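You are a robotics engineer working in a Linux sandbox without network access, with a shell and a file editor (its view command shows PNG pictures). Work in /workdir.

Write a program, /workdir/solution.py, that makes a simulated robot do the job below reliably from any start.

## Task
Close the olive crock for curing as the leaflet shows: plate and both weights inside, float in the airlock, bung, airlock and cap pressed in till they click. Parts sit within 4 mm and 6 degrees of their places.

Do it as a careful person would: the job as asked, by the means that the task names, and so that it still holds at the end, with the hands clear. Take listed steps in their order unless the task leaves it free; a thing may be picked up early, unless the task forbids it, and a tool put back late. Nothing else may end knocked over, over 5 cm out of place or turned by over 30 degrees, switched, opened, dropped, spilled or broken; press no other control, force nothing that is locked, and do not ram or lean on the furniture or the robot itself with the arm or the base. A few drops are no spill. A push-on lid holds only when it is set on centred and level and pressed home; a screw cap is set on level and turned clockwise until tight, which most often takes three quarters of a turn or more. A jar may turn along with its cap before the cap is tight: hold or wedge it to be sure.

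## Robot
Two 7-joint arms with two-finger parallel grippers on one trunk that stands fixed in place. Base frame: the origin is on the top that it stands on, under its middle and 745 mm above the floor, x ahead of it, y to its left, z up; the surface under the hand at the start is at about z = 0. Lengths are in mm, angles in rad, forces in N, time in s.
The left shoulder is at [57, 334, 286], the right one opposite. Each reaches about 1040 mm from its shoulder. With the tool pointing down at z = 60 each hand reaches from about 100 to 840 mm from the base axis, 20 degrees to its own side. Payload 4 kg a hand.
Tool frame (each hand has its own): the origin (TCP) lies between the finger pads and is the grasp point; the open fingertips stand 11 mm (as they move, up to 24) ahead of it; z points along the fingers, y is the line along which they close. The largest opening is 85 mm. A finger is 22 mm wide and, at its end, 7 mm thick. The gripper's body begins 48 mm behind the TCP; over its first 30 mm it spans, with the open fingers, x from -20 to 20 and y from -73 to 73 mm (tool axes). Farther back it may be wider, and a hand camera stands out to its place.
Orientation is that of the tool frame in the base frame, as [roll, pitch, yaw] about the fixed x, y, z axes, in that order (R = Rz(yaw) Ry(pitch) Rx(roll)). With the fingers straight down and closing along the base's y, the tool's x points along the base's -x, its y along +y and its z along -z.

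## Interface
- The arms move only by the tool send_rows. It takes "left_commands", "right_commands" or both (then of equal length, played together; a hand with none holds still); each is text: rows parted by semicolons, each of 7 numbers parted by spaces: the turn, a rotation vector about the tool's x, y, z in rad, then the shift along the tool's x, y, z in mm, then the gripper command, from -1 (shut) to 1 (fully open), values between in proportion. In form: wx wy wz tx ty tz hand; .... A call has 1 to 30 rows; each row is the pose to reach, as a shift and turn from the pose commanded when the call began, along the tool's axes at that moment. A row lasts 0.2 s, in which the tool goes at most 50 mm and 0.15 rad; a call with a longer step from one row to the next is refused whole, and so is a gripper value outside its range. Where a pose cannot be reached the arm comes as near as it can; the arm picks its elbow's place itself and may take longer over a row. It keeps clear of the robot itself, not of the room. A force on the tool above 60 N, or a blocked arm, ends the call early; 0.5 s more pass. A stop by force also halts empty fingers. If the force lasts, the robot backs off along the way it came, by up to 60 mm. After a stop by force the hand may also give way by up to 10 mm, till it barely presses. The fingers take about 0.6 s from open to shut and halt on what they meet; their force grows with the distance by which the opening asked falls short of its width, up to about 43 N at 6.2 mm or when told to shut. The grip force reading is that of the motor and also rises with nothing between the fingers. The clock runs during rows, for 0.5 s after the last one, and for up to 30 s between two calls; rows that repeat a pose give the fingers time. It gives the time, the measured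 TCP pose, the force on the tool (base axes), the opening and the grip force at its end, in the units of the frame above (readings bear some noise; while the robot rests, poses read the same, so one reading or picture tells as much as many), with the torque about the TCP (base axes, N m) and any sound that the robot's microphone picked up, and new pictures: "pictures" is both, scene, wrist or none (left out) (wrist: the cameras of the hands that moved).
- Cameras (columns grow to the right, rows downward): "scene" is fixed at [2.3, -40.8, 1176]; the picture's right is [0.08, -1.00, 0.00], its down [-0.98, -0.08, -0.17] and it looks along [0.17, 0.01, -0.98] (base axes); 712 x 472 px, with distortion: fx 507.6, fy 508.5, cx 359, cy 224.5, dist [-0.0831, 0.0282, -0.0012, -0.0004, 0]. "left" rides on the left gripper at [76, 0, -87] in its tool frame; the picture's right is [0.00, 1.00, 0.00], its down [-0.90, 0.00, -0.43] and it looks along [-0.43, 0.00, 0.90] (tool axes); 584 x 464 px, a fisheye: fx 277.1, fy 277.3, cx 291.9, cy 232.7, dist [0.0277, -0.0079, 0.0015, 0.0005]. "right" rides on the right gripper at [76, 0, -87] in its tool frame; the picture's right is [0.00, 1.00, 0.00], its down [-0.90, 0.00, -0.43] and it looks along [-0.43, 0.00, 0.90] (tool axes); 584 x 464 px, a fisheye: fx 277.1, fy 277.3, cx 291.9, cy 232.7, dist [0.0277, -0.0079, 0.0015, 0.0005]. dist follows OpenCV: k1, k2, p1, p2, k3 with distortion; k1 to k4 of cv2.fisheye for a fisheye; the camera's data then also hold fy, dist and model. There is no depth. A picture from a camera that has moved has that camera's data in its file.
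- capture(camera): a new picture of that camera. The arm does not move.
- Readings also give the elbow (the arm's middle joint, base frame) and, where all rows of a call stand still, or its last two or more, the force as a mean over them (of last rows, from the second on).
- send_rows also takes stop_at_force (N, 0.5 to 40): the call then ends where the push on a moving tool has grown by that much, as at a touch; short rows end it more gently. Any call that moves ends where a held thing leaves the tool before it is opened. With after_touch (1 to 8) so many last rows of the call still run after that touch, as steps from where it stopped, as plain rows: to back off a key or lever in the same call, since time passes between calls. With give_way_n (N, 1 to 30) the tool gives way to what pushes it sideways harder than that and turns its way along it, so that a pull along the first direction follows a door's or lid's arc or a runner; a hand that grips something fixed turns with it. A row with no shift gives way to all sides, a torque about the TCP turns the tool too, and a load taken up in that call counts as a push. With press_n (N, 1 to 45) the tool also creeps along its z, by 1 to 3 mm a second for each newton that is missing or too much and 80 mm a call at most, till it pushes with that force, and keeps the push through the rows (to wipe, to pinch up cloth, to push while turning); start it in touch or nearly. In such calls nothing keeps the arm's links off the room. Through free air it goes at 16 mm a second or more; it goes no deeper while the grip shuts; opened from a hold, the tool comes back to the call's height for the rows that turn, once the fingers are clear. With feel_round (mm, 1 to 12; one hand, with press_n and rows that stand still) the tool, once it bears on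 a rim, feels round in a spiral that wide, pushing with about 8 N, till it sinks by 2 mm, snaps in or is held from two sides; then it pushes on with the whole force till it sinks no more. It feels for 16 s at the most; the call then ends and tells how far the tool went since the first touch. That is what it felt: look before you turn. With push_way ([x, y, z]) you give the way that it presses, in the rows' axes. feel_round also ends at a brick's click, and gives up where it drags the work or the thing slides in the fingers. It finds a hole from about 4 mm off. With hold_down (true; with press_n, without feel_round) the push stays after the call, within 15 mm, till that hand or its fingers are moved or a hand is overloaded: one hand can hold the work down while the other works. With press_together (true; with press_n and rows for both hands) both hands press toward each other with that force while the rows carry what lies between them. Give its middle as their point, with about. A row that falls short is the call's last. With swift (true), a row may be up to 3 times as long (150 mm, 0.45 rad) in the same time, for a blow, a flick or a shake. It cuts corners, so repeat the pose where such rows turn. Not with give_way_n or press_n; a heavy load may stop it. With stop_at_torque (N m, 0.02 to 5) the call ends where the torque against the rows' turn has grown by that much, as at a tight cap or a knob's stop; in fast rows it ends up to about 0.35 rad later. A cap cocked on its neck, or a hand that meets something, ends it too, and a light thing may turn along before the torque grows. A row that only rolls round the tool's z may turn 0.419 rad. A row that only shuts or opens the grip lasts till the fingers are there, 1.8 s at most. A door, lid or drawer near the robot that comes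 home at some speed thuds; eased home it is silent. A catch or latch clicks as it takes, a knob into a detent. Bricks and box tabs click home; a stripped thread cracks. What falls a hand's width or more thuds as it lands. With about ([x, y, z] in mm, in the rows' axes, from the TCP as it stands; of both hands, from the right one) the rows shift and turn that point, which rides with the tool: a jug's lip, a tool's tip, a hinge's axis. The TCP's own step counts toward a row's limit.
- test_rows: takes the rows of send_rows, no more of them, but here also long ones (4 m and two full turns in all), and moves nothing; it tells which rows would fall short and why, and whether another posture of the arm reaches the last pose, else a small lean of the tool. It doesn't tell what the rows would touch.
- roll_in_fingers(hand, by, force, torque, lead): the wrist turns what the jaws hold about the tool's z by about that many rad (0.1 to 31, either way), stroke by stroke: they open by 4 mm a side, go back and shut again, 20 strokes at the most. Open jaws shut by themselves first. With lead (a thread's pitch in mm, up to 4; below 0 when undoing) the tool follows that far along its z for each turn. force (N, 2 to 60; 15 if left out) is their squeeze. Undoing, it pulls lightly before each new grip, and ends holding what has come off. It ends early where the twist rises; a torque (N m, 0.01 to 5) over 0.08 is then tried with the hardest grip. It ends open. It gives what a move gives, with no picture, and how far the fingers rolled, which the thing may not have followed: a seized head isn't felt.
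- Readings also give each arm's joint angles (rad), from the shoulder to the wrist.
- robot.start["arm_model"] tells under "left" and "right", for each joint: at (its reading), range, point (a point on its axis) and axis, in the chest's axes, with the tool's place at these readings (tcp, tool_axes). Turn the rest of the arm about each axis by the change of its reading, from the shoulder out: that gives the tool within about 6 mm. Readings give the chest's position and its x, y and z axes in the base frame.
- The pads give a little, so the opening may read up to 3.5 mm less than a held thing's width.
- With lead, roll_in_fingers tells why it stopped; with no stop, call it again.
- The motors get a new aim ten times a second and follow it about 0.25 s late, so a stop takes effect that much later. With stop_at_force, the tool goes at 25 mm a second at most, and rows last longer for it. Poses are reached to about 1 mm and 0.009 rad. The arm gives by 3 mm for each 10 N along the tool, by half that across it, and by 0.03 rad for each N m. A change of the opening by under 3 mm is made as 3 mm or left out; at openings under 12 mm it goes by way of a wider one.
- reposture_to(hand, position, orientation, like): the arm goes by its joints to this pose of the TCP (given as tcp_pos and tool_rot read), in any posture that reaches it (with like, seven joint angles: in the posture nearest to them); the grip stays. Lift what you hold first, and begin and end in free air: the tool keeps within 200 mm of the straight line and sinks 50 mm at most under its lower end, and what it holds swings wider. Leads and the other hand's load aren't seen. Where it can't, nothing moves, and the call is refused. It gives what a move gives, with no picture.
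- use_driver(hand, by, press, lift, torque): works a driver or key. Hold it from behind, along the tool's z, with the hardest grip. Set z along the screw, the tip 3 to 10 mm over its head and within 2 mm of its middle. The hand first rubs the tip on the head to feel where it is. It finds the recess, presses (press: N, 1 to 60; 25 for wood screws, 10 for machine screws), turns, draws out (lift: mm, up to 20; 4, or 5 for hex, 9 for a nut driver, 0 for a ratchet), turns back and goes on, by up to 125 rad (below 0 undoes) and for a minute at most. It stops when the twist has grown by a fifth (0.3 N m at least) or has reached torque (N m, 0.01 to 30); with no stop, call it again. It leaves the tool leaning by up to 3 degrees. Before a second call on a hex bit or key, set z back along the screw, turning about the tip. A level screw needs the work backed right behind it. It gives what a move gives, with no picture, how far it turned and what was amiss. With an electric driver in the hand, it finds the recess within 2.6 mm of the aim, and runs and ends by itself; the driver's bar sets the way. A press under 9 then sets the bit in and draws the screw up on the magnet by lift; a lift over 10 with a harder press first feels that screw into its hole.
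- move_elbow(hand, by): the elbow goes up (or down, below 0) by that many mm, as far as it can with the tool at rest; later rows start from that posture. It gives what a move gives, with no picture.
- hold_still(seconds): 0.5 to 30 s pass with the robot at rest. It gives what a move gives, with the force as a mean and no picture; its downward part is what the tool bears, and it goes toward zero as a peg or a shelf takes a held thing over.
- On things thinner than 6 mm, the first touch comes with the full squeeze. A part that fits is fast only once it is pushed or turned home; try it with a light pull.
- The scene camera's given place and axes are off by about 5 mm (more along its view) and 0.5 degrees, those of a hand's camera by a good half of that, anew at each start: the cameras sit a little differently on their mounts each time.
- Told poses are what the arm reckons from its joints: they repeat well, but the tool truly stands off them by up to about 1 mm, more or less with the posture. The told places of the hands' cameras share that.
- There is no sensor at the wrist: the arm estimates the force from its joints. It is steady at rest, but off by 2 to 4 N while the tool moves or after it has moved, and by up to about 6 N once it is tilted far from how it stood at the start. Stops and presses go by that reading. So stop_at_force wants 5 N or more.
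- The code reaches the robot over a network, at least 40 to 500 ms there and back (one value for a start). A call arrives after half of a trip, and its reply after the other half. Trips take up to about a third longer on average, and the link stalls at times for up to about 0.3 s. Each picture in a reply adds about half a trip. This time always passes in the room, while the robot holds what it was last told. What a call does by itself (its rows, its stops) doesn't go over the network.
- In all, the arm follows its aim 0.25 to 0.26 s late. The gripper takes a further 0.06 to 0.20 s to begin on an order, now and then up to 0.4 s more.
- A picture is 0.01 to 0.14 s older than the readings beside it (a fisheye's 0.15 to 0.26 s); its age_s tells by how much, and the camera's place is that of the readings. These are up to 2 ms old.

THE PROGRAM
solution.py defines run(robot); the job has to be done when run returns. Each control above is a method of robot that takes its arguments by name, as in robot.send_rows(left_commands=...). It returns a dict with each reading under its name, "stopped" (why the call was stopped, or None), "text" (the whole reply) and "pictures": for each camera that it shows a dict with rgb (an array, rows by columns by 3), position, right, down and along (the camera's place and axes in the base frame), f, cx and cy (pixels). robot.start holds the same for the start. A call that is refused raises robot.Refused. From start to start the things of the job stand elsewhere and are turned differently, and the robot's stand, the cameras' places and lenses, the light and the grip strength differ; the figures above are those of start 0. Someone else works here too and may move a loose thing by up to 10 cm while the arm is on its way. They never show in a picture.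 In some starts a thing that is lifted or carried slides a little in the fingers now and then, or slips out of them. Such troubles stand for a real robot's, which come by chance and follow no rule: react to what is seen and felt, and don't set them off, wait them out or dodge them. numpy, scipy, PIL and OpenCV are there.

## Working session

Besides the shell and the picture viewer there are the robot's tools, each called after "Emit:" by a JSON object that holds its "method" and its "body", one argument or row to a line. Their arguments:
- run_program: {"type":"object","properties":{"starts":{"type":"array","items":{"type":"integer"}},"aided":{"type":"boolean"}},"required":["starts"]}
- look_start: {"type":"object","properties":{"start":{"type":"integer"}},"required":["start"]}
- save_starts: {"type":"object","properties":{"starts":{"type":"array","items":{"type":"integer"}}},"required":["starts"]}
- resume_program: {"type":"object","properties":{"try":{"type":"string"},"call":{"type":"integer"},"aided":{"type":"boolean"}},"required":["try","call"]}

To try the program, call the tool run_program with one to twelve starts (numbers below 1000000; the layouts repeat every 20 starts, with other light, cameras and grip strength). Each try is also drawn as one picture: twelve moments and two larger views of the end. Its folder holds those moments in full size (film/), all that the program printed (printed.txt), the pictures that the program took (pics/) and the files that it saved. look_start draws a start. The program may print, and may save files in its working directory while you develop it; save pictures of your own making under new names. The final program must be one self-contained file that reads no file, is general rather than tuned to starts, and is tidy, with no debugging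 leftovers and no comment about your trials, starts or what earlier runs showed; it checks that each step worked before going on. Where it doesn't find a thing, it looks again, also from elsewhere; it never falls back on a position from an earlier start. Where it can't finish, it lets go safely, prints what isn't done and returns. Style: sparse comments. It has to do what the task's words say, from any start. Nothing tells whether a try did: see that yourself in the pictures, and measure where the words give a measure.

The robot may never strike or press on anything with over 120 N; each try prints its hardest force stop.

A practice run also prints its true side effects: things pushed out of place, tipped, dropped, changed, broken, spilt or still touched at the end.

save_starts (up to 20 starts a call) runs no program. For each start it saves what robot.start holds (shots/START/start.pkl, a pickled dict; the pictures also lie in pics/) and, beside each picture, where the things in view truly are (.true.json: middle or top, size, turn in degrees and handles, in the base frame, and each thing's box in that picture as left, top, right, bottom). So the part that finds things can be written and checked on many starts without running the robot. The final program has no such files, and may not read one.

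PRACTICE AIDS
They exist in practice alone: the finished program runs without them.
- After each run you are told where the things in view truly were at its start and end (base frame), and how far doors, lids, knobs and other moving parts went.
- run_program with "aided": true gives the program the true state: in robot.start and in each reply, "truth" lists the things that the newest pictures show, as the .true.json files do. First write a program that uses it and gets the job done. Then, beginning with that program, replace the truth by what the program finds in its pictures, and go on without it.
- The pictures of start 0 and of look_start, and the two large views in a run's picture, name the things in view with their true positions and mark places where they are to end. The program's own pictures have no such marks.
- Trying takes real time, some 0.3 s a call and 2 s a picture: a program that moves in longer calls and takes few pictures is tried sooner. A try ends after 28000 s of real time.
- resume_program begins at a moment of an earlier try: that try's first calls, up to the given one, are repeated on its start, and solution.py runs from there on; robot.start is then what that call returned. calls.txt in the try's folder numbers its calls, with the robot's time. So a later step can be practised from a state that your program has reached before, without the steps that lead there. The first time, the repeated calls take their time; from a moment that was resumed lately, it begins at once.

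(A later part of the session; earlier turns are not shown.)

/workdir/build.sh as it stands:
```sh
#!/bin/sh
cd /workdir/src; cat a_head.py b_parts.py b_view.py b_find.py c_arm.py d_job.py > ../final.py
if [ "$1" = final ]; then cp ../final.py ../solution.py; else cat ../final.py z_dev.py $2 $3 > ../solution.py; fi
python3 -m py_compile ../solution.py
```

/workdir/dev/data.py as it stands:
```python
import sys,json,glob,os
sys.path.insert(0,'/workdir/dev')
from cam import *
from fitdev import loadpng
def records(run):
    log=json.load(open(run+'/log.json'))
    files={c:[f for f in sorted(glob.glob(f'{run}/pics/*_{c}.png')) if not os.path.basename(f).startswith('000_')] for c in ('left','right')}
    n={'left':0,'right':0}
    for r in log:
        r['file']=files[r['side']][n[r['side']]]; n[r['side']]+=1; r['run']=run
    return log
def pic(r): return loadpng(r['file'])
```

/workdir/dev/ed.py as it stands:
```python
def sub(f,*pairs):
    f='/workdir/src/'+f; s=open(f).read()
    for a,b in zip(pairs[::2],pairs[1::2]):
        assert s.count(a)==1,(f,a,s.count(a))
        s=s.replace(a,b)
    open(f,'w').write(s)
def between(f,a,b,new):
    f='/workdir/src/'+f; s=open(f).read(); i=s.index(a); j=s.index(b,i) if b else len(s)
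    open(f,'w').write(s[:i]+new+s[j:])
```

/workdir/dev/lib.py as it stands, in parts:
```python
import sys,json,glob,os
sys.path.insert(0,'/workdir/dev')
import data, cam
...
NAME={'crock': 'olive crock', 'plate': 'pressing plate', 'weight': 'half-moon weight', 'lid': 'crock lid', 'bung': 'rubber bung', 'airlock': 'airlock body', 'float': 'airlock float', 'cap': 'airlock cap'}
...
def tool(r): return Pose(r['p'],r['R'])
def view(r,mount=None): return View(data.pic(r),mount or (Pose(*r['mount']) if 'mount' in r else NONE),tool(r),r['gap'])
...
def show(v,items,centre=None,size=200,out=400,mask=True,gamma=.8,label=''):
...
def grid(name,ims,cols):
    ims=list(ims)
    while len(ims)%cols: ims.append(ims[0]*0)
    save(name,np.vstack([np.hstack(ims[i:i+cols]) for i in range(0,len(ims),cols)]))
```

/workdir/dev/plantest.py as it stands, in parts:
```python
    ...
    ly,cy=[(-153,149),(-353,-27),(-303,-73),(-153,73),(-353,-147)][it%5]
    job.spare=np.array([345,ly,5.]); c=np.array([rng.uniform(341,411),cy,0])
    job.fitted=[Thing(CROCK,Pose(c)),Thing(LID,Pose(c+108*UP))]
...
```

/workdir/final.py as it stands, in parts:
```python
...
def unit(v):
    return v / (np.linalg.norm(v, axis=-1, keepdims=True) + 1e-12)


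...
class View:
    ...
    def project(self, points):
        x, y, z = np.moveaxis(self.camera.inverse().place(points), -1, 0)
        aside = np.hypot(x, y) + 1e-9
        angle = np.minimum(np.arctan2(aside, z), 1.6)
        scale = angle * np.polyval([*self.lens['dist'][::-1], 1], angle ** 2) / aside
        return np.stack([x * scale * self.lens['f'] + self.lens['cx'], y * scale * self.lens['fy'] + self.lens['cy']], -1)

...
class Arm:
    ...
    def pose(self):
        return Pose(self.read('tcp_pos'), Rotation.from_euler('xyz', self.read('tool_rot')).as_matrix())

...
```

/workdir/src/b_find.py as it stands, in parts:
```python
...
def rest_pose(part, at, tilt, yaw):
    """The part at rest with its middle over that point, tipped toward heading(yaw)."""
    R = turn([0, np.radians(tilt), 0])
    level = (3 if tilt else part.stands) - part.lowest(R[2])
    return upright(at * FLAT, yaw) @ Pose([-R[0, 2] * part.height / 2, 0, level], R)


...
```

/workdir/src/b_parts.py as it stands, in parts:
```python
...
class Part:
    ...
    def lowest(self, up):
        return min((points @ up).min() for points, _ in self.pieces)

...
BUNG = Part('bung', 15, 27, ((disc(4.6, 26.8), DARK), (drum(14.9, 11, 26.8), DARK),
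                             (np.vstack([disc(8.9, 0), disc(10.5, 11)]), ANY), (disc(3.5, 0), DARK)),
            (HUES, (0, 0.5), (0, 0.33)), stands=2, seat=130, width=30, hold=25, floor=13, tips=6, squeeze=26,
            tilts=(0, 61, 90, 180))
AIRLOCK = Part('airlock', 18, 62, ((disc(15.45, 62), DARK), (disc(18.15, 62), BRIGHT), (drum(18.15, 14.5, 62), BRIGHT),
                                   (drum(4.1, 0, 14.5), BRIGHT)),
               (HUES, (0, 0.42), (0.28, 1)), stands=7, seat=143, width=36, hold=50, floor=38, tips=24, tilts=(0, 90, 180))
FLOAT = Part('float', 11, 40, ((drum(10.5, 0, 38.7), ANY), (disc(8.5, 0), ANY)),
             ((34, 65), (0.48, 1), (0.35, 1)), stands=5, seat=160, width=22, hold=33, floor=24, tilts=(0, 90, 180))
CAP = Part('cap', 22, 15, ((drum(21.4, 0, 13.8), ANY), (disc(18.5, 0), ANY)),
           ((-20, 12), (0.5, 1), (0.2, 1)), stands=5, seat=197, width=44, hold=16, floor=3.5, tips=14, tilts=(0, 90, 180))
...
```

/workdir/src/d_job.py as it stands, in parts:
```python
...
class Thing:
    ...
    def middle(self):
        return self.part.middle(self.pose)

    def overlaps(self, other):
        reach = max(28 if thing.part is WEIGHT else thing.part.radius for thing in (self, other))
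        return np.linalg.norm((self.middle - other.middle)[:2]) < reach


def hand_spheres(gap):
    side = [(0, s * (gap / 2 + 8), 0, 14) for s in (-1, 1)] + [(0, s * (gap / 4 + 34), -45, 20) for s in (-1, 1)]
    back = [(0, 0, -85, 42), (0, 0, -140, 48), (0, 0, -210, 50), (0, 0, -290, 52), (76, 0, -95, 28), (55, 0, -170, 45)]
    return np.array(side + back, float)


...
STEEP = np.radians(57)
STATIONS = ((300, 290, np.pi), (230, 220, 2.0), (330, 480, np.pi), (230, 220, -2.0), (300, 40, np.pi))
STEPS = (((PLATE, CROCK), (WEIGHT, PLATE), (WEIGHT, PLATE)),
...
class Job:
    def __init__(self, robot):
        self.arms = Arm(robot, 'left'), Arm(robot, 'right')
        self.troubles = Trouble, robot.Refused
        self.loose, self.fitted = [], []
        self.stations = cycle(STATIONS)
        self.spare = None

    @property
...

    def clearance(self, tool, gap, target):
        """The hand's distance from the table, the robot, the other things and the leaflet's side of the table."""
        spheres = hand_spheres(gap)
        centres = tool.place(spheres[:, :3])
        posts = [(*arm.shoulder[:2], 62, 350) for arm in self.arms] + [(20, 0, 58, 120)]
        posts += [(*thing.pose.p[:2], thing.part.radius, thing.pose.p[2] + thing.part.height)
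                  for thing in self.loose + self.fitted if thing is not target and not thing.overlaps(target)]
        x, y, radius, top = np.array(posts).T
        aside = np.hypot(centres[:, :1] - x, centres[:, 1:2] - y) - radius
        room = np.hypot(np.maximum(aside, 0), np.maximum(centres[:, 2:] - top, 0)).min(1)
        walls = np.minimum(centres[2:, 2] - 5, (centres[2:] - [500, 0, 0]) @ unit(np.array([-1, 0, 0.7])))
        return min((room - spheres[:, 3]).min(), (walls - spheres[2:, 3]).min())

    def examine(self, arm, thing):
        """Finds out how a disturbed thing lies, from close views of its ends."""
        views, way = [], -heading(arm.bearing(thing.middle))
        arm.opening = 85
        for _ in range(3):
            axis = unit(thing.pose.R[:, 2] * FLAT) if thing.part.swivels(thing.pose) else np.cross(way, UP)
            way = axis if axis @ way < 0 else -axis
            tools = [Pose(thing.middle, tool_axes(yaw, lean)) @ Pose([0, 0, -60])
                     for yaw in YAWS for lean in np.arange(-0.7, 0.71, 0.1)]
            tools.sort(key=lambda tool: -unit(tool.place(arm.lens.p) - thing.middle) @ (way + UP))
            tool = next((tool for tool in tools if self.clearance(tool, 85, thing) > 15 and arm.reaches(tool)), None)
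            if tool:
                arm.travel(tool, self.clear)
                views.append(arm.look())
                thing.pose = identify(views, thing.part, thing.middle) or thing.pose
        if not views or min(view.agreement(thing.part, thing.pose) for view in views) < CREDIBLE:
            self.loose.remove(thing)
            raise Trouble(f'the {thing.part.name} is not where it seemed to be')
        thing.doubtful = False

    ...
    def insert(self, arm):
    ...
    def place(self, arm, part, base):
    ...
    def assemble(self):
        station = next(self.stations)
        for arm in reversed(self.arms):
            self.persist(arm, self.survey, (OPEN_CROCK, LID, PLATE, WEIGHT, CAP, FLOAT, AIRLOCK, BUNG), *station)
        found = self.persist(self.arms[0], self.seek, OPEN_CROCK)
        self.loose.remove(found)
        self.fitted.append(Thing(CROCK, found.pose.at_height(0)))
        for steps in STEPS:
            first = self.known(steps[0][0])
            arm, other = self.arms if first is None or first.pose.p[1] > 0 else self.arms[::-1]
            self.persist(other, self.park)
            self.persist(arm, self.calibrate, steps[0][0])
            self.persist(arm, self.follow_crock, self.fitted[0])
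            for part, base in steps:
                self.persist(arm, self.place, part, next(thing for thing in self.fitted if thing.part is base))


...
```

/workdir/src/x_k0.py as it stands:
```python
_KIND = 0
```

```bash
cd /workdir; python3 - <<'E'
import sys; sys.path.insert(0,'/workdir/dev')
from ed import *
sub('b_find.py','level = (3 if tilt else part.stands) - part.lowest(R[2])','level = 3 - part.lowest(R[2]) if tilt else part.stands')
between('d_job.py','    def clearance(','    def examine(','''    def clearance(self, tool, gap, target):
        """The hand's distance from the table, the robot, the other things, the leaflet and the room at the left."""
        spheres = hand_spheres(gap)
        centres = tool.place(spheres[:, :3])
        posts = [(*arm.shoulder[:2], 62, 350) for arm in self.arms] + [(20, 0, 58, 120)]
        posts += [(*thing.middle[:2], thing.part.radius, thing.middle[2] + thing.part.height / 2)
                  for thing in self.loose + self.fitted
                  if not thing.overlaps(target) and (thing.part is not target.part or thing.part.count > 1)]
        x, y, radius, top = np.array(posts).T
        aside = np.hypot(centres[:, :1] - x, centres[:, 1:2] - y) - radius
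        room = np.hypot(np.maximum(aside, 0), np.maximum(centres[:, 2:] - top, 0)).min(1)
        walls = np.min([centres[:, 2] - 5, (centres - [500, 0, 0]) @ unit(np.array([-1, 0, 0.7])), self.edge - centres[:, 1]], 0)
        return min((room - spheres[:, 3]).min(), (walls - spheres[:, 3])[2:].min())

''')
sub('d_job.py','''        self.spare = None
''','''        self.spare = None   # a free, flat spot
        self.edge = None    # the hands stay to the right of this
''','''        self.loose.remove(found)
''','''        self.edge = 150 + max(thing.pose.p[1] for thing in self.loose)
        self.loose.remove(found)
''','STATIONS = ((300, 290, np.pi), (230, 220, 2.0), (330, 480, np.pi), (230, 220, -2.0), (300, 40, np.pi))',
'STATIONS = ((300, 290, np.pi), (230, 220, 2.0), (380, 300, np.pi), (230, 220, -2.0), (300, 40, np.pi))')
E
sed -i 's/job.spare=np/job.edge=600; job.spare=np/' dev/plantest.py; ./build.sh dev x_tip.py x_k0.py
cd dev; cat > z.py <<'E'
from lib import *
ims=[]
for run,part,idx in (('018_start48',FLOAT,(55,56,57)),('018_start48',FLOAT,(49,50,51)),('018_start48',BUNG,(20,21,22))):
    rs=data.records('/workdir/runs/'+run); rs=[rs[i] for i in idx]
    for r in rs:
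        t=[t for t in r['truth'] if t['name']==NAME[part.name]][-1]; v=view(r)
        ims.append(show(v,[],centre=v.project(np.array(t['centre'])),size=100,out=400,gamma=.8 if part is FLOAT else .5,label=f"{run[-2:]} tilt {t['tilt']}"))
grid('a',ims,3)
E
python3 z.py
```

```text
(no output)
```

View /workdir/view/a.png

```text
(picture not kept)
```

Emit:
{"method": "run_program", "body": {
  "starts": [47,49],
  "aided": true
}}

```text
start 47: the program ran to its end; ended at 359 s after 217 calls; force stops 0; side effects: none; picture: runs/019_start47/film.png
truly, at the start (base frame, mm): olive crock middle [406.0, -73.0, 58.0], turned 1.0 degrees; pressing plate middle [322.0, 353.0, 24.0], turned -64.0 degrees; half-moon weight middle [270.0, 213.0, 22.0], turned -94.0 degrees; half-moon weight middle [378.0, 205.0, 22.0], turned 86.0 degrees; crock lid middle [345.0, -353.0, 22.0], turned -90.0 degrees; airlock float middle [343.0, -503.0, 25.0], turned -90.0 degrees; rubber bung middle [233.0, -416.0, 19.0], turned 88.0 degrees; airlock body middle [440.0, -508.0, 38.0], turned -90.0 degrees; airlock cap middle [455.0, -420.0, 13.0], turned -90.0 degrees; olive crock leaflet middle [610.0, -41.0, 133.0], turned -90.0 degrees; airlock tray middle [355.0, -408.0, 11.0], turned -90.0 degrees
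truly, at the end (base frame, mm): olive crock middle [406.0, -73.0, 58.0], turned 1.0 degrees; pressing plate middle [322.0, 353.0, 24.0], turned -64.0 degrees; half-moon weight middle [270.0, 213.0, 22.0], turned -94.0 degrees; half-moon weight middle [378.0, 205.0, 22.0], turned 86.0 degrees; crock lid middle [404.0, -72.0, 125.0], turned -47.0 degrees; airlock float middle [354.0, -505.0, 25.0], turned -88.0 degrees; rubber bung middle [404.0, -72.0, 144.0], turned -83.0 degrees; airlock body middle [447.0, -512.0, 38.0], turned -90.0 degrees; airlock cap middle [463.0, -424.0, 13.0], turned -90.0 degrees; balcony door left sash middle [289.0, 541.0, 362.0], slid to 0.0 (shut 0.0, open 600.0); weights tray middle [337.0, 280.0, 6.0], turned -94.0 degrees; airlock tray middle [362.0, -411.0, 11.0], turned -90.0 degrees
truly, parts that move: balcony door left sash slides from 0 (shut) to 600 (open) mm: 0 at the start, 0 to 0 on the way, 0 at the end
the bung is not in its place
the lid is not to be seen
the lid is not to be seen
the lid is not to be seen
the lid is not to be seen
the lid is not to be seen
the lid is not to be seen
the lid is not to be seen
Not fitted: bung, airlock, float, cap

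start 49: the program ran to its end; ended at 1017 s after 500 calls; force stops 0; side effects: none; picture: runs/019_start49/film.png
truly, at the start (base frame, mm): olive crock middle [397.0, 193.0, 58.0], turned 2.0 degrees; pressing plate middle [316.0, 556.0, 24.0], turned -65.0 degrees; half-moon weight middle [236.0, 390.0, 22.0], turned 153.0 degrees; half-moon weight middle [370.0, 407.0, 22.0], turned 85.0 degrees; crock lid middle [345.0, -153.0, 22.0], turned -90.0 degrees; airlock float middle [343.0, -303.0, 25.0], turned -90.0 degrees; rubber bung middle [94.0, -117.0, 14.0], turned 39.0 degrees; airlock body middle [440.0, -308.0, 38.0], turned -90.0 degrees; airlock cap middle [455.0, -220.0, 13.0], turned -90.0 degrees; olive crock leaflet middle [612.0, 214.0, 133.0], turned -90.0 degrees; weights tray middle [330.0, 483.0, 6.0], turned -95.0 degrees; airlock tray middle [355.0, -208.0, 11.0], turned -90.0 degrees; balcony door left sash middle [289.0, 741.0, 362.0], slid to 0.0 (shut 0.0, open 600.0)
truly, at the end (base frame, mm): olive crock middle [397.0, 193.0, 58.0], turned 2.0 degrees; pressing plate middle [316.0, 556.0, 24.0], turned -65.0 degrees; half-moon weight middle [236.0, 390.0, 22.0], turned 153.0 degrees; half-moon weight middle [370.0, 407.0, 22.0], turned 85.0 degrees; crock lid middle [397.0, 195.0, 125.0], turned -63.0 degrees; airlock float middle [399.0, 197.0, 180.0], turned -80.0 degrees; rubber bung middle [397.0, 195.0, 144.0], turned -32.0 degrees; airlock body middle [397.0, 195.0, 174.0], turned -159.0 degrees; airlock cap middle [397.0, 195.0, 204.0], turned 44.0 degrees; balcony door left sash middle [289.0, 741.0, 362.0], slid to 0.0 (shut 0.0, open 600.0); weights tray middle [330.0, 483.0, 6.0], turned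 -95.0 degrees; airlock tray middle [355.0, -208.0, 11.0], turned -90.0 degrees
truly, parts that move: balcony door left sash slides from 0 (shut) to 600 (open) mm: 0 at the start, 0 to 0 on the way, 0 at the end
the bung is not where it was
the airlock is not where it seemed to be
the airlock had to be laid down for a better grasp
the float had to be laid down for a better grasp
the cap had to be laid down for a better grasp
```

```bash
cd /workdir; grep -v "find #.*r380" runs/019_start47/out.txt | grep -v "find.* r20: .*TILT" | cut -c1-230 | sed -n 12,90p
```

```text
   find #5 lid t0 r25: 0.82 [344.5, -349.5, 6.5] err=[-0.5, 3.5, 1.5]
  mount right [1.31 1.37 4.02] [-0.03 -0.   -0.09]
   find #6 crock t0 r25: 0.60 [406.4, -72.2, 0.0] err=[0.4, 0.8, 0.0]
  56.0 PLAN lid at [345.0, -353.0, 5.0] tilt 0 lean 0 relay False twist 4.53 room 62
   find #7 lid t0 r25: 0.72 [345.5, -352.9, 4.5] err=[0.5, 0.1, -0.5]
    65.9 right {'stop_at_force': 10} p=[346.2, -353.2, 80.9] F=[0.4, 0.5, -0.8] gap=66.0 
   find #8 lid t0 r12: 0.66 [345.2, -353.0, 5.8] err=[0.2, 0.0, 0.8]
    69.4 right {'stop_at_force': 10} p=[344.1, -353.1, 47.0] F=[-0.7, 2.9, -0.5] gap=66.0 
   find #9 lid t0 r12: 0.65 [345.3, -352.9, 5.9] err=[0.3, 0.1, 0.9]
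   held [0.0, 0.0, 41.5] gap 42.5 from [345.2, -352.9, 5.9] err=[0.2, 0.1, 0.9]
   track #10 [-1.4, 0.2, 41.5] foot-seat 37.4 gap 42.5 err=[0.8, 0.2, 0.2]
   find #10 crock t0 r20: 0.56 [407.0, -71.8, 0.0] err=[1.0, 1.2, 0.0]
   track #11 [-1.6, 0.3, 41.5] foot-seat 16.5 gap 42.5 err=[0.9, -0.1, 0.3]
    88.8 right {'stop_at_force': 7} p=[405.6, -71.6, 151.6] F=[-3.4, 2.1, -4.9] gap=42.5 ["stopped in row 4 (right hand): the force on the tool changed by as much as was asked; the commanded pose now lies on the row's line, as far
   inserted foot-seat 2.1
   find #12 lid t0 r15: 0.57 [407.0, -71.4, 108.0] err=[1.0, 0.6, 0.0]
  94.3 DONE lid off [0.1, 0.4, 0.0]
   find #13 bung t0 r25: 0.59 [233.2, -415.6, 4.7] err=[0.2, 0.4, -0.3]
   115.3 right {'stop_at_force': 10} p=[236.7, -402.2, 66.3] F=[0.0, 0.4, -0.1] gap=51.9 
   find #14 bung t0 r12: 0.55 [233.0, -415.5, 5.7] err=[-0.0, 0.5, 0.7]
   118.9 right {'stop_at_force': 10} p=[236.4, -402.6, 33.6] F=[-1.1, 0.8, 1.1] gap=52.4 
   find #15 bung t0 r12: 0.53 [233.2, -415.8, 5.7] err=[0.2, 0.2, 0.7]
   held [-10.1, -0.0, 29.3] gap 29.3 from [233.1, -415.6, 6.1] err=[0.1, 0.4, 1.1]
   141.2 right {'stop_at_force': 6} p=[338.3, -316.9, 34.2] F=[1.0, 1.1, -1.9] gap=27.5 ["stopped in row 7 (right hand): the force on the tool changed by as much as was asked; the commanded pose now lies on the row's line, as far 
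 144.1 HARNESS laid bung 90
  identify 1 tilt 90 yaw 41 [0.72] err=[-1.4, -2.0, -1.7] TILT=90
  identify 2 tilt 90 yaw 41 [0.6, 0.58] err=[0.2, -0.4, 0.2] TILT=90
  identify 3 tilt 90 yaw 41 [0.66, 0.56, 0.61] err=[0.1, -0.5, 0.3] TILT=90
 180.4 PLAN bung at [318.0, -335.0, 20.0] tilt 90 lean -44 relay False twist 0.37 room 32
   find #19 bung t90 r25: 0.56 [318.4, -335.0, 17.4] err=[0.6, -0.1, -2.1] TILT=90
   200.6 right {'stop_at_force': 10} p=[347.0, -310.4, 64.9] F=[-0.9, 2.3, -1.6] gap=51.9 
   find #20 bung t90 r12: 0.62 [318.2, -335.5, 17.5] err=[0.4, -0.6, -2.0] TILT=90
   204.1 right {'stop_at_force': 10} p=[346.4, -311.1, 29.3] F=[0.1, 1.2, -0.4] gap=51.9 
   find #21 bung t90 r12: 0.54 [318.0, -335.1, 18.5] err=[0.2, -0.2, -1.0] TILT=90
   held [17.2, 0.0, 35.8] gap 27.5 from [318.1, -335.2, 18.4] err=[0.3, -0.3, -1.1] TILT=90
   track #22 [16.6, 0.1, 35.7] foot-seat 41.1 gap 27.5 err=[0.8, 1.3, 0.5]
   find #22 lid t0 r20: 0.46 [406.8, -70.0, 108.0] err=[0.8, 2.0, 0.0]
   track #23 [16.4, 0.1, 36.0] foot-seat 19.1 gap 28.8 err=[1.2, 1.7, 0.5]
   228.1 right {'stop_at_force': 7} p=[405.1, -84.3, 176.0] F=[1.0, 1.5, 0.8] gap=28.8 ["stopped in row 4 (right hand): the force on the tool changed by as much as was asked; the commanded pose now lies on the row's line, as far "
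   track #24 [17.0, -0.0, 35.2] foot-seat 8.9 gap 28.8 err=[0.5, 0.5, 0.4]
   246.0 right {'press_n': 10, 'feel_round': 3} p=[402.2, -85.4, 169.2] F=[-3.1, 5.6, 5.9] gap=28.8 ['the right tool went since the first touch: [-2.9, -0.4, -0.4]']
   track #25 [16.9, 0.1, 34.9] foot-seat 2.5 gap 28.8 err=[0.6, 0.8, 0.3]
   inserted foot-seat 2.5
   256.4 right {'stop_at_force': 6} p=[406.8, -71.5, 182.2] F=[-2.6, 0.7, 1.4] gap=5.9 ["stopped in row 4 (right hand): the force on the tool changed by as much as was asked; the commanded pose now lies on the row's line, as far "
   258.6 right {'press_n': 15} p=[407.3, -71.2, 182.0] F=[-4.0, 0.4, 14.2] gap=6.4 
   260.8 right {'press_n': 25} p=[407.5, -71.0, 182.1] F=[-6.5, -0.5, 25.3] gap=6.4 
   263.1 right {'press_n': 35} p=[407.4, -71.3, 181.1] F=[-8.4, -3.0, 35.2] gap=6.4 ['heard: snap']
   find #26 bung t0 r15: 0.82 [404.0, -73.6, 130.0] err=[-0.0, -0.6, 0.0]
   find #27 bung t0 r15: 0.75 [404.3, -73.7, 130.0] err=[0.3, -0.7, 0.0]
the bung is not in its place
 275.8 PLAN bung at [404.0, -74.0, 130.0] tilt 0 lean 0 relay False twist 4.45 room 144
   find #28 bung t0 r25: 0.75 [404.2, -73.6, 129.1] err=[0.2, -0.6, -0.9]
   288.5 right {'stop_at_force': 10} p=[404.3, -73.5, 200.4] F=[-1.4, 4.6, -0.4] gap=51.9 
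   find #29 bung t0 r12: 0.77 [404.6, -74.0, 128.9] err=[0.6, -1.0, -1.1]
   292.0 right {'stop_at_force': 10} p=[405.1, -73.5, 165.2] F=[-0.4, 1.4, -1.0] gap=51.9 
   find #30 bung t0 r12: 0.62 [404.3, -73.5, 129.8] err=[0.3, -0.5, -0.2]
   held [0.3, 0.0, 35.9] gap 29.3 from [404.5, -73.8, 129.4] err=[0.5, -0.8, -0.6]
   track #31 [0.0, 0.1, 34.7] foot-seat 42.3 gap 29.3 err=[0.5, 0.0, -0.2]
   find #31 lid t0 r20: 
   find #32 lid t0 r25: 
   find #32 lid t0 r120: 
the lid is not to be seen
   track #33 [-0.2, 0.2, 35.1] foot-seat 41.0 gap 29.3 err=[0.3, -0.5, -0.3]
   find #33 lid t0 r20: 
   find #34 lid t0 r25: 
   find #34 lid t0 r120: 
the lid is not to be seen
   track #35 [-0.7, 0.1, 35.6] foot-seat 40.7 gap 29.3 err=[1.4, -1.0, -0.6]
   find #35 lid t0 r20: 
   find #36 lid t0 r25: 
   find #36 lid t0 r120: 
the lid is not to be seen
   track #37 [-1.0, 0.1, 35.9] foot-seat 39.9 gap 29.3 err=[0.8, -0.5, -1.2]
   find #37 lid t0 r20: 
   find #38 lid t0 r25: 
   find #38 lid t0 r120: 
the lid is not to be seen
   track #39 [-1.0, 0.1, 35.9] foot-seat 41.2 gap 29.3 err=[0.8, -0.9, -1.0]
   find #39 lid t0 r20: 
```

```bash
cd /workdir; grep -v "find #.*r380" runs/019_start49/out.txt | grep -v "find.* r20: .*TILT" | grep -v "stop_at_force': 10}.*gap=[0-9.]* $" | cut -c1-170 | sed -n 12,190p
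```

```text
   find #5 lid t0 r25: 0.81 [344.5, -151.9, 2.1] err=[-0.5, 1.1, -2.9]
  mount right [-0.49  1.23 -1.82] [-0.06 -0.02 -0.04]
   find #6 crock t0 r25: 0.75 [396.5, 193.4, 0.0] err=[-0.5, 0.4, 0.0]
  60.4 PLAN lid at [344.0, -153.0, 5.0] tilt 0 lean 0 relay False twist 1.80 room 67
   find #7 lid t0 r25: 0.79 [344.5, -152.9, 5.1] err=[-0.5, 0.1, 0.1]
   find #8 lid t0 r12: 0.71 [344.9, -153.0, 5.5] err=[-0.1, 0.0, 0.5]
   find #9 lid t0 r12: 0.66 [344.8, -152.9, 5.4] err=[-0.2, 0.1, 0.4]
   held [0.1, -0.0, 41.7] gap 42.4 from [344.8, -152.9, 5.4] err=[-0.2, 0.1, 0.4]
   track #10 [0.6, 0.7, 42.0] foot-seat 36.8 gap 42.4 err=[0.5, 0.3, 0.2]
   find #10 crock t0 r20: 0.70 [396.1, 193.7, 0.0] err=[-0.9, 0.7, 0.0]
   track #11 [0.8, 0.8, 42.0] foot-seat 16.6 gap 42.4 err=[-0.0, 0.6, -0.1]
   105.5 right {'stop_at_force': 7} p=[396.3, 195.3, 150.1] F=[-0.4, -0.5, -2.4] gap=42.4 ["stopped in row 5 (right hand): the force on the tool changed by as much as was
   inserted foot-seat 0.1
   find #12 lid t0 r15: 0.63 [396.2, 195.4, 108.0] err=[0.2, 0.4, 0.0]
 111.8 DONE lid off [-0.2, 2.0, 0.0]
   find #13 bung t0 r25: 0.82 [94.3, -116.3, 0.9] err=[0.3, 0.7, 0.9]
   find #14 bung t0 r12: 
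   find #14 bung t0 r130: 0.84 [19.2, -94.9, -0.7] err=[0.2, 1.1, -0.7]
   find #14 bung t61 r130: 0.61 [3.1, -91.6, 9.6] err=[-4.3, 2.1, 2.6]
   find #14 bung t90 r130: 0.45 [-0.5, -89.9, 17.7] err=[-6.4, 2.8, 4.2]
   find #14 bung t180 r130: 0.45 [18.2, -94.5, 35.4] err=[-0.8, 1.5, 8.4]
the bung is not where it was
   find #15 bung t0 r20: 0.66 [20.6, -94.1, -0.5] err=[1.6, 1.9, -0.5]
  identify 1 tilt 0 yaw 0 [0.8] err=[2.1, 2.2, -0.7]
   find #15 bung t0 r20: 0.65 [20.6, -94.1, -0.5] err=[1.6, 1.9, -0.5]
   find #16 bung t0 r20: 0.63 [20.5, -94.2, -0.3] err=[1.5, 1.8, -0.3]
   find #16 bung t61 r20: 0.45 [24.9, -92.0, 9.2] err=[-4.8, -1.1, 2.2]
  identify 2 tilt 0 yaw 0 [0.8, 0.8] err=[1.9, 2.1, -0.6]
   find #15 bung t0 r20: 0.65 [20.6, -94.1, -0.5] err=[1.6, 1.9, -0.5]
   find #16 bung t0 r20: 0.64 [20.4, -94.2, -0.3] err=[1.4, 1.8, -0.3]
   find #16 bung t61 r20: 0.44 [24.9, -91.5, 9.1] err=[-4.7, -0.8, 2.1]
   find #17 bung t0 r20: 0.64 [21.0, -93.9, -0.4] err=[2.0, 2.1, -0.4]
   find #17 bung t61 r20: 0.43 [25.3, -92.0, 9.3] err=[-4.4, -1.0, 2.3]
  identify 3 tilt 0 yaw 0 [0.79, 0.8, 0.8] err=[2.0, 2.1, -0.5]
 168.6 PLAN bung at [21.0, -94.0, -1.0] tilt 0 lean -40 relay False twist 4.20 room 2
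   find #18 bung t0 r25: 0.87 [20.1, -94.3, -1.2] err=[1.1, 1.7, -1.2]
   find #19 bung t0 r12: 0.73 [20.5, -94.1, -0.6] err=[1.5, 1.9, -0.6]
   find #20 bung t0 r12: 0.64 [20.3, -94.3, 0.4] err=[1.3, 1.7, 0.4]
   held [16.6, 0.0, 36.1] gap 28.4 from [19.7, -94.5, 0.5] err=[0.7, 1.5, 0.5]
   199.8 right  p=[105.5, -35.5, 209.4] F=[-0.1, 1.0, -0.6] gap=28.4 ["right hand out of reach, approached as far as the arm can: row 4 (row 4: the arm would meet the rob
   200.7 right  p=[105.0, -35.5, 209.6] F=[-0.4, 1.0, -0.6] gap=28.4 ["right hand out of reach, approached as far as the arm can: row 1 (row 1: the arm would meet the rob
   201.6 right  p=[105.0, -35.5, 209.5] F=[-0.4, 1.1, -0.6] gap=28.4 ["right hand out of reach, approached as far as the arm can: row 1 (row 1: the arm would meet the rob
   202.6 right  p=[105.0, -35.5, 209.5] F=[-0.4, 0.9, -0.5] gap=28.4 ["right hand out of reach, approached as far as the arm can: row 1 (row 1: the arm would meet the rob
   203.5 right  p=[105.0, -35.5, 209.5] F=[-0.2, 0.9, -0.5] gap=28.4 ["right hand out of reach, approached as far as the arm can: row 1 (row 1: the arm would meet the rob
   track #21 [16.4, 0.9, 37.3] foot-seat 40.5 gap 28.4 err=[2.7, 0.6, -0.1]
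   find #21 lid t0 r20: 0.47 [402.0, 197.5, 108.0] err=[6.0, 2.5, 0.0]
   find #22 lid t0 r25: 0.72 [396.0, 195.6, 108.0] err=[0.0, 0.6, 0.0]
   track #23 [16.6, 1.0, 36.9] foot-seat 20.2 gap 29.5 err=[1.1, -0.3, 0.4]
   222.0 right {'stop_at_force': 7} p=[388.5, 202.1, 176.3] F=[0.8, -1.0, -1.4] gap=29.5 ["stopped in row 5 (right hand): the force on the tool changed by as much as was 
   track #24 [16.6, 1.0, 36.9] foot-seat 7.4 gap 29.5 err=[2.2, -0.8, -1.1] TILT=5
   227.7 right {'press_n': 10, 'feel_round': 3} p=[388.0, 202.1, 166.5] F=[0.6, -0.5, 1.5] gap=28.8 ['the right tool went since the first touch: [-0.3, -0.6, -9.8]', 'sto
   track #25 [16.6, 1.0, 36.9] foot-seat -2.5 gap 28.8 err=[1.8, -0.6, -3.9]
   inserted foot-seat -2.5
   234.8 right {'stop_at_force': 6} p=[395.8, 196.1, 182.7] F=[0.5, -0.8, 0.1] gap=6.4 ["stopped in row 4 (right hand): the force on the tool changed by as much as was as
   237.1 right {'press_n': 15} p=[396.1, 195.7, 181.6] F=[-1.2, -4.0, 14.8] gap=6.9 ['heard: snap']
   find #26 bung t0 r15: 0.81 [395.1, 195.0, 130.0] err=[0.1, 1.0, 0.0]
 243.0 DONE bung off [-1.0, -0.6, 0.0]
   find #27 airlock t0 r25: 0.84 [440.4, -308.2, 6.8] err=[0.4, -0.2, -0.2]
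   find #28 airlock t0 r12: 0.77 [440.5, -307.9, 7.6] err=[0.5, 0.1, 0.6]
   find #29 airlock t0 r12: 0.46 [440.2, -307.7, 7.7] err=[0.2, 0.3, 0.7]
   held [33.5, -0.0, 45.9] gap 36.0 from [440.3, -307.7, 7.7] err=[0.3, 0.3, 0.7]
   279.0 right {'stop_at_force': 6} p=[375.5, -171.0, 31.4] F=[-0.9, -0.2, 2.4] gap=36.0 ["stopped in row 6 (right hand): the force on the tool changed by as much as was 
 282.1 HARNESS laid airlock 90
   find #30 airlock t90 r25: 0.68 [339.1, -127.4, 22.4] err=[-0.5, 0.4, -1.3] TILT=90
   find #31 airlock t90 r12: 0.78 [338.6, -127.6, 22.9] err=[-0.8, 0.5, -0.8] TILT=90
   find #32 airlock t90 r12: 0.76 [338.4, -127.7, 23.6] err=[-1.0, 0.3, -0.0] TILT=90
   held [-33.9, 0.0, -16.6] gap 35.6 from [338.3, -127.6, 23.8] err=[-1.0, 0.4, 0.1] TILT=90
   329.3 right {'stop_at_force': 6} p=[351.4, -117.4, 32.4] F=[-0.4, 0.4, 0.7] gap=35.6 ["stopped in row 7 (right hand): the force on the tool changed by as much as was a
 332.4 HARNESS laid airlock 180
   find #33 airlock t180 r20: 
  identify 1 None
   find #33 airlock t180 r20: 
  identify 2 tilt 180 yaw 0 [0.13, 0.77] err=[0.4, 1.1, 0.3] TILT=180
   find #33 airlock t180 r20: 
  identify 3 tilt 180 yaw 0 [0.18, 0.75, 0.73] err=[-0.1, 1.0, 0.3] TILT=180
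the airlock is not where it seemed to be
  identify 1 tilt 180 yaw 0 [0.67] err=[-0.5, 1.1, -0.2] TILT=180
  identify 2 tilt 180 yaw 0 [0.64, 0.78] err=[-0.3, 0.8, 0.2] TILT=180
  identify 3 tilt 180 yaw 0 [0.66, 0.78, 0.66] err=[-0.3, 0.8, 0.1] TILT=180
 426.6 PLAN airlock at [344.0, -127.0, 67.0] tilt 180 lean -136 relay True twist 1.32 room 39
   find #40 airlock t180 r25: 0.82 [343.2, -127.5, 64.3] err=[-0.8, 0.5, -2.7] TILT=180
   find #41 airlock t180 r12: 0.83 [343.4, -127.5, 65.1] err=[-0.6, 0.5, -1.9] TILT=180
   find #42 airlock t180 r12: 0.83 [343.4, -127.9, 65.6] err=[-0.6, 0.1, -1.4] TILT=180
   held [33.3, -0.0, -17.3] gap 34.9 from [343.4, -127.7, 65.5] err=[-0.6, 0.3, -1.5] TILT=180
   464.7 right {'stop_at_force': 6} p=[343.3, -148.6, 35.0] F=[0.7, 1.1, 2.1] gap=34.9 ["stopped in row 6 (right hand): the force on the tool changed by as much as was as
the airlock had to be laid down for a better grasp
 471.0 PLAN airlock at [361.0, -179.0, 23.0] tilt 90 lean -44 relay False twist 0.91 room 41
   find #43 airlock t90 r25: 0.65 [364.7, -178.5, 21.3] err=[0.7, 0.0, -1.5] TILT=90
   find #44 airlock t90 r12: 0.60 [363.7, -178.6, 22.1] err=[0.1, 0.1, -0.8] TILT=90
   find #45 airlock t90 r12: 0.66 [363.5, -179.0, 22.4] err=[-0.1, -0.2, -0.4] TILT=90
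   held [34.9, -0.0, 52.5] gap 36.0 from [363.6, -178.8, 22.4] err=[-0.1, -0.0, -0.5] TILT=90
   track #46 [35.3, 0.8, 52.7] foot-seat 43.6 gap 35.6 err=[-0.6, 1.5, 1.2]
   find #46 bung t0 r20: 0.78 [394.3, 195.2, 130.0] err=[-0.7, 1.2, 0.0]
   track #47 [35.5, 0.9, 53.0] foot-seat 22.3 gap 35.6 err=[-0.8, 1.9, 0.7]
   508.8 right {'stop_at_force': 7} p=[400.6, 186.0, 219.0] F=[-0.4, 0.6, 0.7] gap=35.6 ["stopped in row 4 (right hand): the force on the tool changed by as much as was a
   track #48 [35.7, 0.8, 52.2] foot-seat 13.6 gap 35.6 err=[-0.1, 0.5, 0.6]
   512.2 right {'press_n': 10, 'feel_round': 3} p=[402.0, 186.4, 207.9] F=[0.0, -1.3, 3.7] gap=35.6 ['the right tool went since the first touch: [1.0, 0.2, -11.6]', 'stop
   track #49 [36.0, 0.9, 52.5] foot-seat 2.1 gap 35.6 err=[-0.7, 0.7, 0.7]
   inserted foot-seat 2.1
   521.9 right {'stop_at_force': 6} p=[394.6, 194.8, 230.7] F=[0.5, 0.0, 2.2] gap=23.7 ["stopped in row 4 (right hand): the force on the tool changed by as much as was as
   524.2 right {'press_n': 15} p=[394.9, 195.2, 230.4] F=[-1.0, -3.2, 15.1] gap=23.9 
   526.6 right {'press_n': 25} p=[395.2, 195.7, 230.2] F=[-2.2, -5.2, 25.3] gap=24.8 
   529.5 right {'press_n': 35} p=[395.2, 194.9, 229.3] F=[-3.5, -8.1, 35.0] gap=23.7 ['heard: snap']
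   find #50 airlock t0 r15: 0.93 [396.3, 196.1, 143.0] err=[0.3, 1.1, 0.0]
 536.0 DONE airlock off [1.5, 1.2, 0.0]
   find #51 float t0 r25: 0.94 [343.4, -302.9, 5.2] err=[0.4, 0.1, 0.2]
   find #52 float t0 r12: 0.88 [342.7, -301.9, 6.3] err=[-0.3, 1.1, 1.3]
   find #53 float t0 r12: 0.82 [341.9, -300.5, 7.2] err=[-1.1, 2.5, 2.2]
   held [19.9, -0.0, 44.0] gap 20.9 from [342.3, -301.1, 6.9] err=[-0.7, 1.9, 1.9]
   581.1 right {'stop_at_force': 6} p=[329.7, -133.4, 33.9] F=[-0.6, 2.4, -0.8] gap=20.9 ["stopped in row 6 (right hand): the force on the tool changed by as much as was 
 584.2 HARNESS laid float 90
   find #54 float t90 r25: 0.85 [349.3, -176.9, 18.5] err=[0.4, -0.5, 3.0] TILT=89
   find #55 float t90 r12: 0.88 [349.3, -176.8, 17.9] err=[0.6, -0.3, 2.4] TILT=89
   find #56 float t90 r12: 0.84 [349.4, -176.7, 17.7] err=[0.8, -0.3, 2.2] TILT=89
   held [-20.3, 0.0, 4.0] gap 20.0 from [349.3, -176.8, 17.7] err=[0.7, -0.3, 2.2] TILT=89
   628.0 right {'stop_at_force': 6} p=[360.7, -128.2, 33.3] F=[0.5, 1.5, 0.1] gap=20.0 ["stopped in row 7 (right hand): the force on the tool changed by as much as was as
 631.1 HARNESS laid float 180
  identify 1 tilt 180 yaw 0 [0.92] err=[0.7, -0.0, 0.5] TILT=180
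  identify 2 tilt 180 yaw 0 [0.83, 0.86] err=[0.1, 0.9, 0.8] TILT=180
  identify 3 tilt 180 yaw 0 [0.96, 0.8, 0.9] err=[0.1, 0.9, 1.1] TILT=180
 663.0 PLAN float at [360.0, -147.0, 46.0] tilt 180 lean -136 relay True twist 5.09 room 41
   find #60 float t180 r25: 0.93 [359.7, -147.6, 47.4] err=[-0.3, 0.4, 2.4] TILT=180
   find #61 float t180 r12: 0.94 [360.1, -147.3, 45.9] err=[0.1, 0.7, 0.9] TILT=180
   find #62 float t180 r12: 0.93 [360.3, -147.2, 45.7] err=[0.3, 0.8, 0.7] TILT=180
   held [19.7, 0.0, 3.2] gap 21.6 from [360.2, -147.2, 45.5] err=[0.2, 0.8, 0.5] TILT=180
   709.0 right {'stop_at_force': 6} p=[345.2, -162.2, 31.7] F=[-0.5, -1.9, 2.2] gap=21.6 ["stopped in row 6 (right hand): the force on the tool changed by as much as was 
the float had to be laid down for a better grasp
 716.0 PLAN float at [345.0, -174.0, 15.0] tilt 90 lean -44 relay False twist 0.59 room 38
   find #63 float t90 r25: 0.91 [341.7, -172.2, 15.0] err=[-0.3, 0.8, -0.4] TILT=89
   find #64 float t90 r12: 0.90 [341.5, -172.5, 14.7] err=[-0.5, 0.5, -0.7] TILT=89
   find #65 float t90 r12: 0.88 [341.2, -173.1, 14.6] err=[-0.7, -0.1, -0.9] TILT=89
   held [23.3, 0.0, 47.1] gap 20.9 from [341.3, -172.7, 15.0] err=[-0.6, 0.3, -0.4] TILT=89
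   track #66 [23.5, 1.0, 48.6] foot-seat 74.8 gap 20.9 err=[-1.0, 2.3, -0.6]
   find #66 airlock t0 r20: 0.82 [395.8, 196.7, 143.0] err=[-0.2, 1.7, 0.0]
   track #67 [23.5, 1.0, 48.0] foot-seat 55.0 gap 20.9 err=[-0.4, 0.9, 0.0]
   756.8 right {'stop_at_force': 7} p=[405.3, 182.3, 233.5] F=[0.0, 0.7, 1.2] gap=20.9 
   inserted foot-seat 22.6
   find #68 float t0 r15: 0.88 [398.1, 196.9, 160.0] err=[-0.9, 0.9, 0.0]
 764.6 DONE float off [1.9, 0.7, 0.0]
   find #69 cap t0 r25: 0.96 [455.8, -218.9, 4.2] err=[0.8, 1.1, -0.8]
   find #70 cap t0 r12: 0.96 [454.5, -219.8, 4.9] err=[-0.5, 0.2, -0.1]
   find #71 cap t0 r12: 0.91 [454.1, -220.1, 5.0] err=[-0.9, -0.1, -0.0]
   held [-0.3, 0.0, 36.2] gap 40.5 from [454.4, -220.0, 4.6] err=[-0.6, -0.0, -0.4]
   804.2 right {'stop_at_force': 6} p=[315.5, -150.0, 52.4] F=[-1.2, 2.0, -0.9] gap=40.5 ["stopped in row 7 (right hand): the force on the tool changed by as much as was 
 807.3 HARNESS laid cap 90
   find #72 cap t90 r25: 0.67 [326.3, -171.4, 27.6] err=[-0.2, 0.3, 0.6] TILT=93
   find #73 cap t90 r12: 0.62 [327.0, -171.5, 27.3] err=[0.5, 0.1, 0.3] TILT=93
   find #74 cap t90 r12: 0.69 [326.3, -169.7, 27.5] err=[-0.1, 2.0, 0.5] TILT=93
   held [-0.0, -0.0, 16.8] gap 43.5 from [326.3, -169.7, 27.4] err=[-0.3, 1.9, 0.4] TILT=93
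   850.8 right {'stop_at_force': 6} p=[363.6, -159.6, 31.0] F=[-0.8, 1.0, 0.6] gap=43.5 ["stopped in row 7 (right hand): the force on the tool changed by as much as was a
 853.9 HARNESS laid cap 180
  identify 1 tilt 180 yaw 0 [0.76] err=[-0.3, 1.0, 1.0] TILT=180
  identify 2 tilt 0 yaw 0 [0.93, 0.96] err=[-0.2, 0.8, 2.0] TILT=180
  identify 3 tilt 180 yaw 0 [0.79, 0.67, 0.82] err=[-0.2, 0.8, 0.6] TILT=180
 891.2 PLAN cap at [360.0, -147.0, 21.0] tilt 180 lean -136 relay True twist 5.07 room 40
   find #78 cap t180 r25: 0.82 [359.5, -147.9, 22.4] err=[-0.5, 0.1, 2.4] TILT=180
   find #79 cap t180 r12: 0.93 [359.7, -147.8, 21.9] err=[-0.3, 0.2, 1.9] TILT=180
   find #80 cap t180 r12: 0.75 [360.2, -147.6, 21.8] err=[0.2, 0.4, 1.8] TILT=180
   held [-0.3, -0.0, 16.7] gap 43.3 from [359.8, -147.7, 21.4] err=[-0.2, 0.3, 1.4] TILT=180
   934.5 right {'stop_at_force': 6} p=[343.6, -172.7, 37.7] F=[0.1, -0.4, 2.8] gap=43.3 ["stopped in row 6 (right hand): the force on the tool changed by as much as was a
the cap had to be laid down for a better grasp
 941.4 PLAN cap at [344.0, -161.0, 26.0] tilt 90 lean -44 relay False twist 0.60 room 43
   find #81 cap t90 r25: 0.82 [334.8, -158.0, 23.7] err=[-0.1, 0.5, -2.8] TILT=93
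   find #82 cap t90 r12: 0.90 [334.5, -157.5, 25.7] err=[-0.4, 1.0, -0.8] TILT=93
   find #83 cap t90 r12: 0.90 [334.5, -157.5, 26.4] err=[-0.4, 1.0, -0.1] TILT=93
   held [11.2, 0.0, 26.6] gap 43.3 from [334.5, -157.4, 26.4] err=[-0.4, 1.1, -0.1] TILT=93
   track #84 [11.2, 1.0, 27.8] foot-seat 37.0 gap 43.3 err=[-0.5, 2.3, 0.6] TILT=2
   find #84 airlock t0 r20: 0.82 [395.5, 196.7, 143.0] err=[-0.5, 1.7, 0.0]
   track #85 [11.2, 1.1, 27.6] foot-seat 16.5 gap 43.3 err=[-0.9, 1.9, 1.1] TILT=2
   982.7 right {'stop_at_force': 7} p=[401.9, 186.9, 226.6] F=[0.1, -0.1, 4.5] gap=43.3 ["stopped in row 5 (right hand): the force on the tool changed by as much as was a
   inserted foot-seat 1.9
   991.2 right {'stop_at_force': 6} p=[396.0, 196.4, 237.4] F=[-0.6, -0.7, 0.5] gap=14.4 ["stopped in row 4 (right hand): the force on the tool changed by as much as was 
   993.5 right {'press_n': 15} p=[396.0, 196.6, 237.0] F=[-1.7, -2.7, 14.8] gap=14.4 
   996.4 right {'press_n': 25} p=[397.2, 197.2, 235.8] F=[-1.3, -3.2, 23.8] gap=14.4 ['heard: snap']
   find #86 cap t0 r15: 0.92 [396.6, 195.6, 197.0] err=[-0.4, 0.6, 0.0]
1002.4 DONE cap off [0.8, -0.6, 0.0]
```

```bash
cd /workdir/dev; cat > z.py <<'E'
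from lib import *
rs=data.records('/workdir/runs/019_start47'); last=None
for i,r in enumerate(rs):
    t=[t['centre'] for t in r['truth'] if t['name'] in('airlock tray',)]
    if t and t!=last: print(i,r['tag'],r['clock'],t); last=t
ims=[]
for run,part,idx in (('019_start49',CAP,(75,76,77,78)),('019_start49',CAP,(72,73,81,82)),('019_start49',AIRLOCK,(33,34,35,37)),('019_start47',BUNG,(14,15,22,31))):
    rs=data.records('/workdir/runs/'+run); rs=[rs[i] for i in idx]
    for r in rs:
        t=[t for t in r['truth'] if t['name']==NAME[part.name]][-1]; v=view(r)
        ims.append(show(v,[],centre=v.project(np.array(t['centre'])),size=130 if part is CAP else 160 if part is AIRLOCK else 420,out=300,gamma=.7,label=f"{run[-2:]} tilt {t['tilt']}"))
grid('a',ims,4)
E
python3 z.py
```

```text
0 survey<persist  8.5 [[355.0, -408.0, 11.0]]
16 examine<place bung 151.9 [[362.0, -411.0, 11.0]]
```

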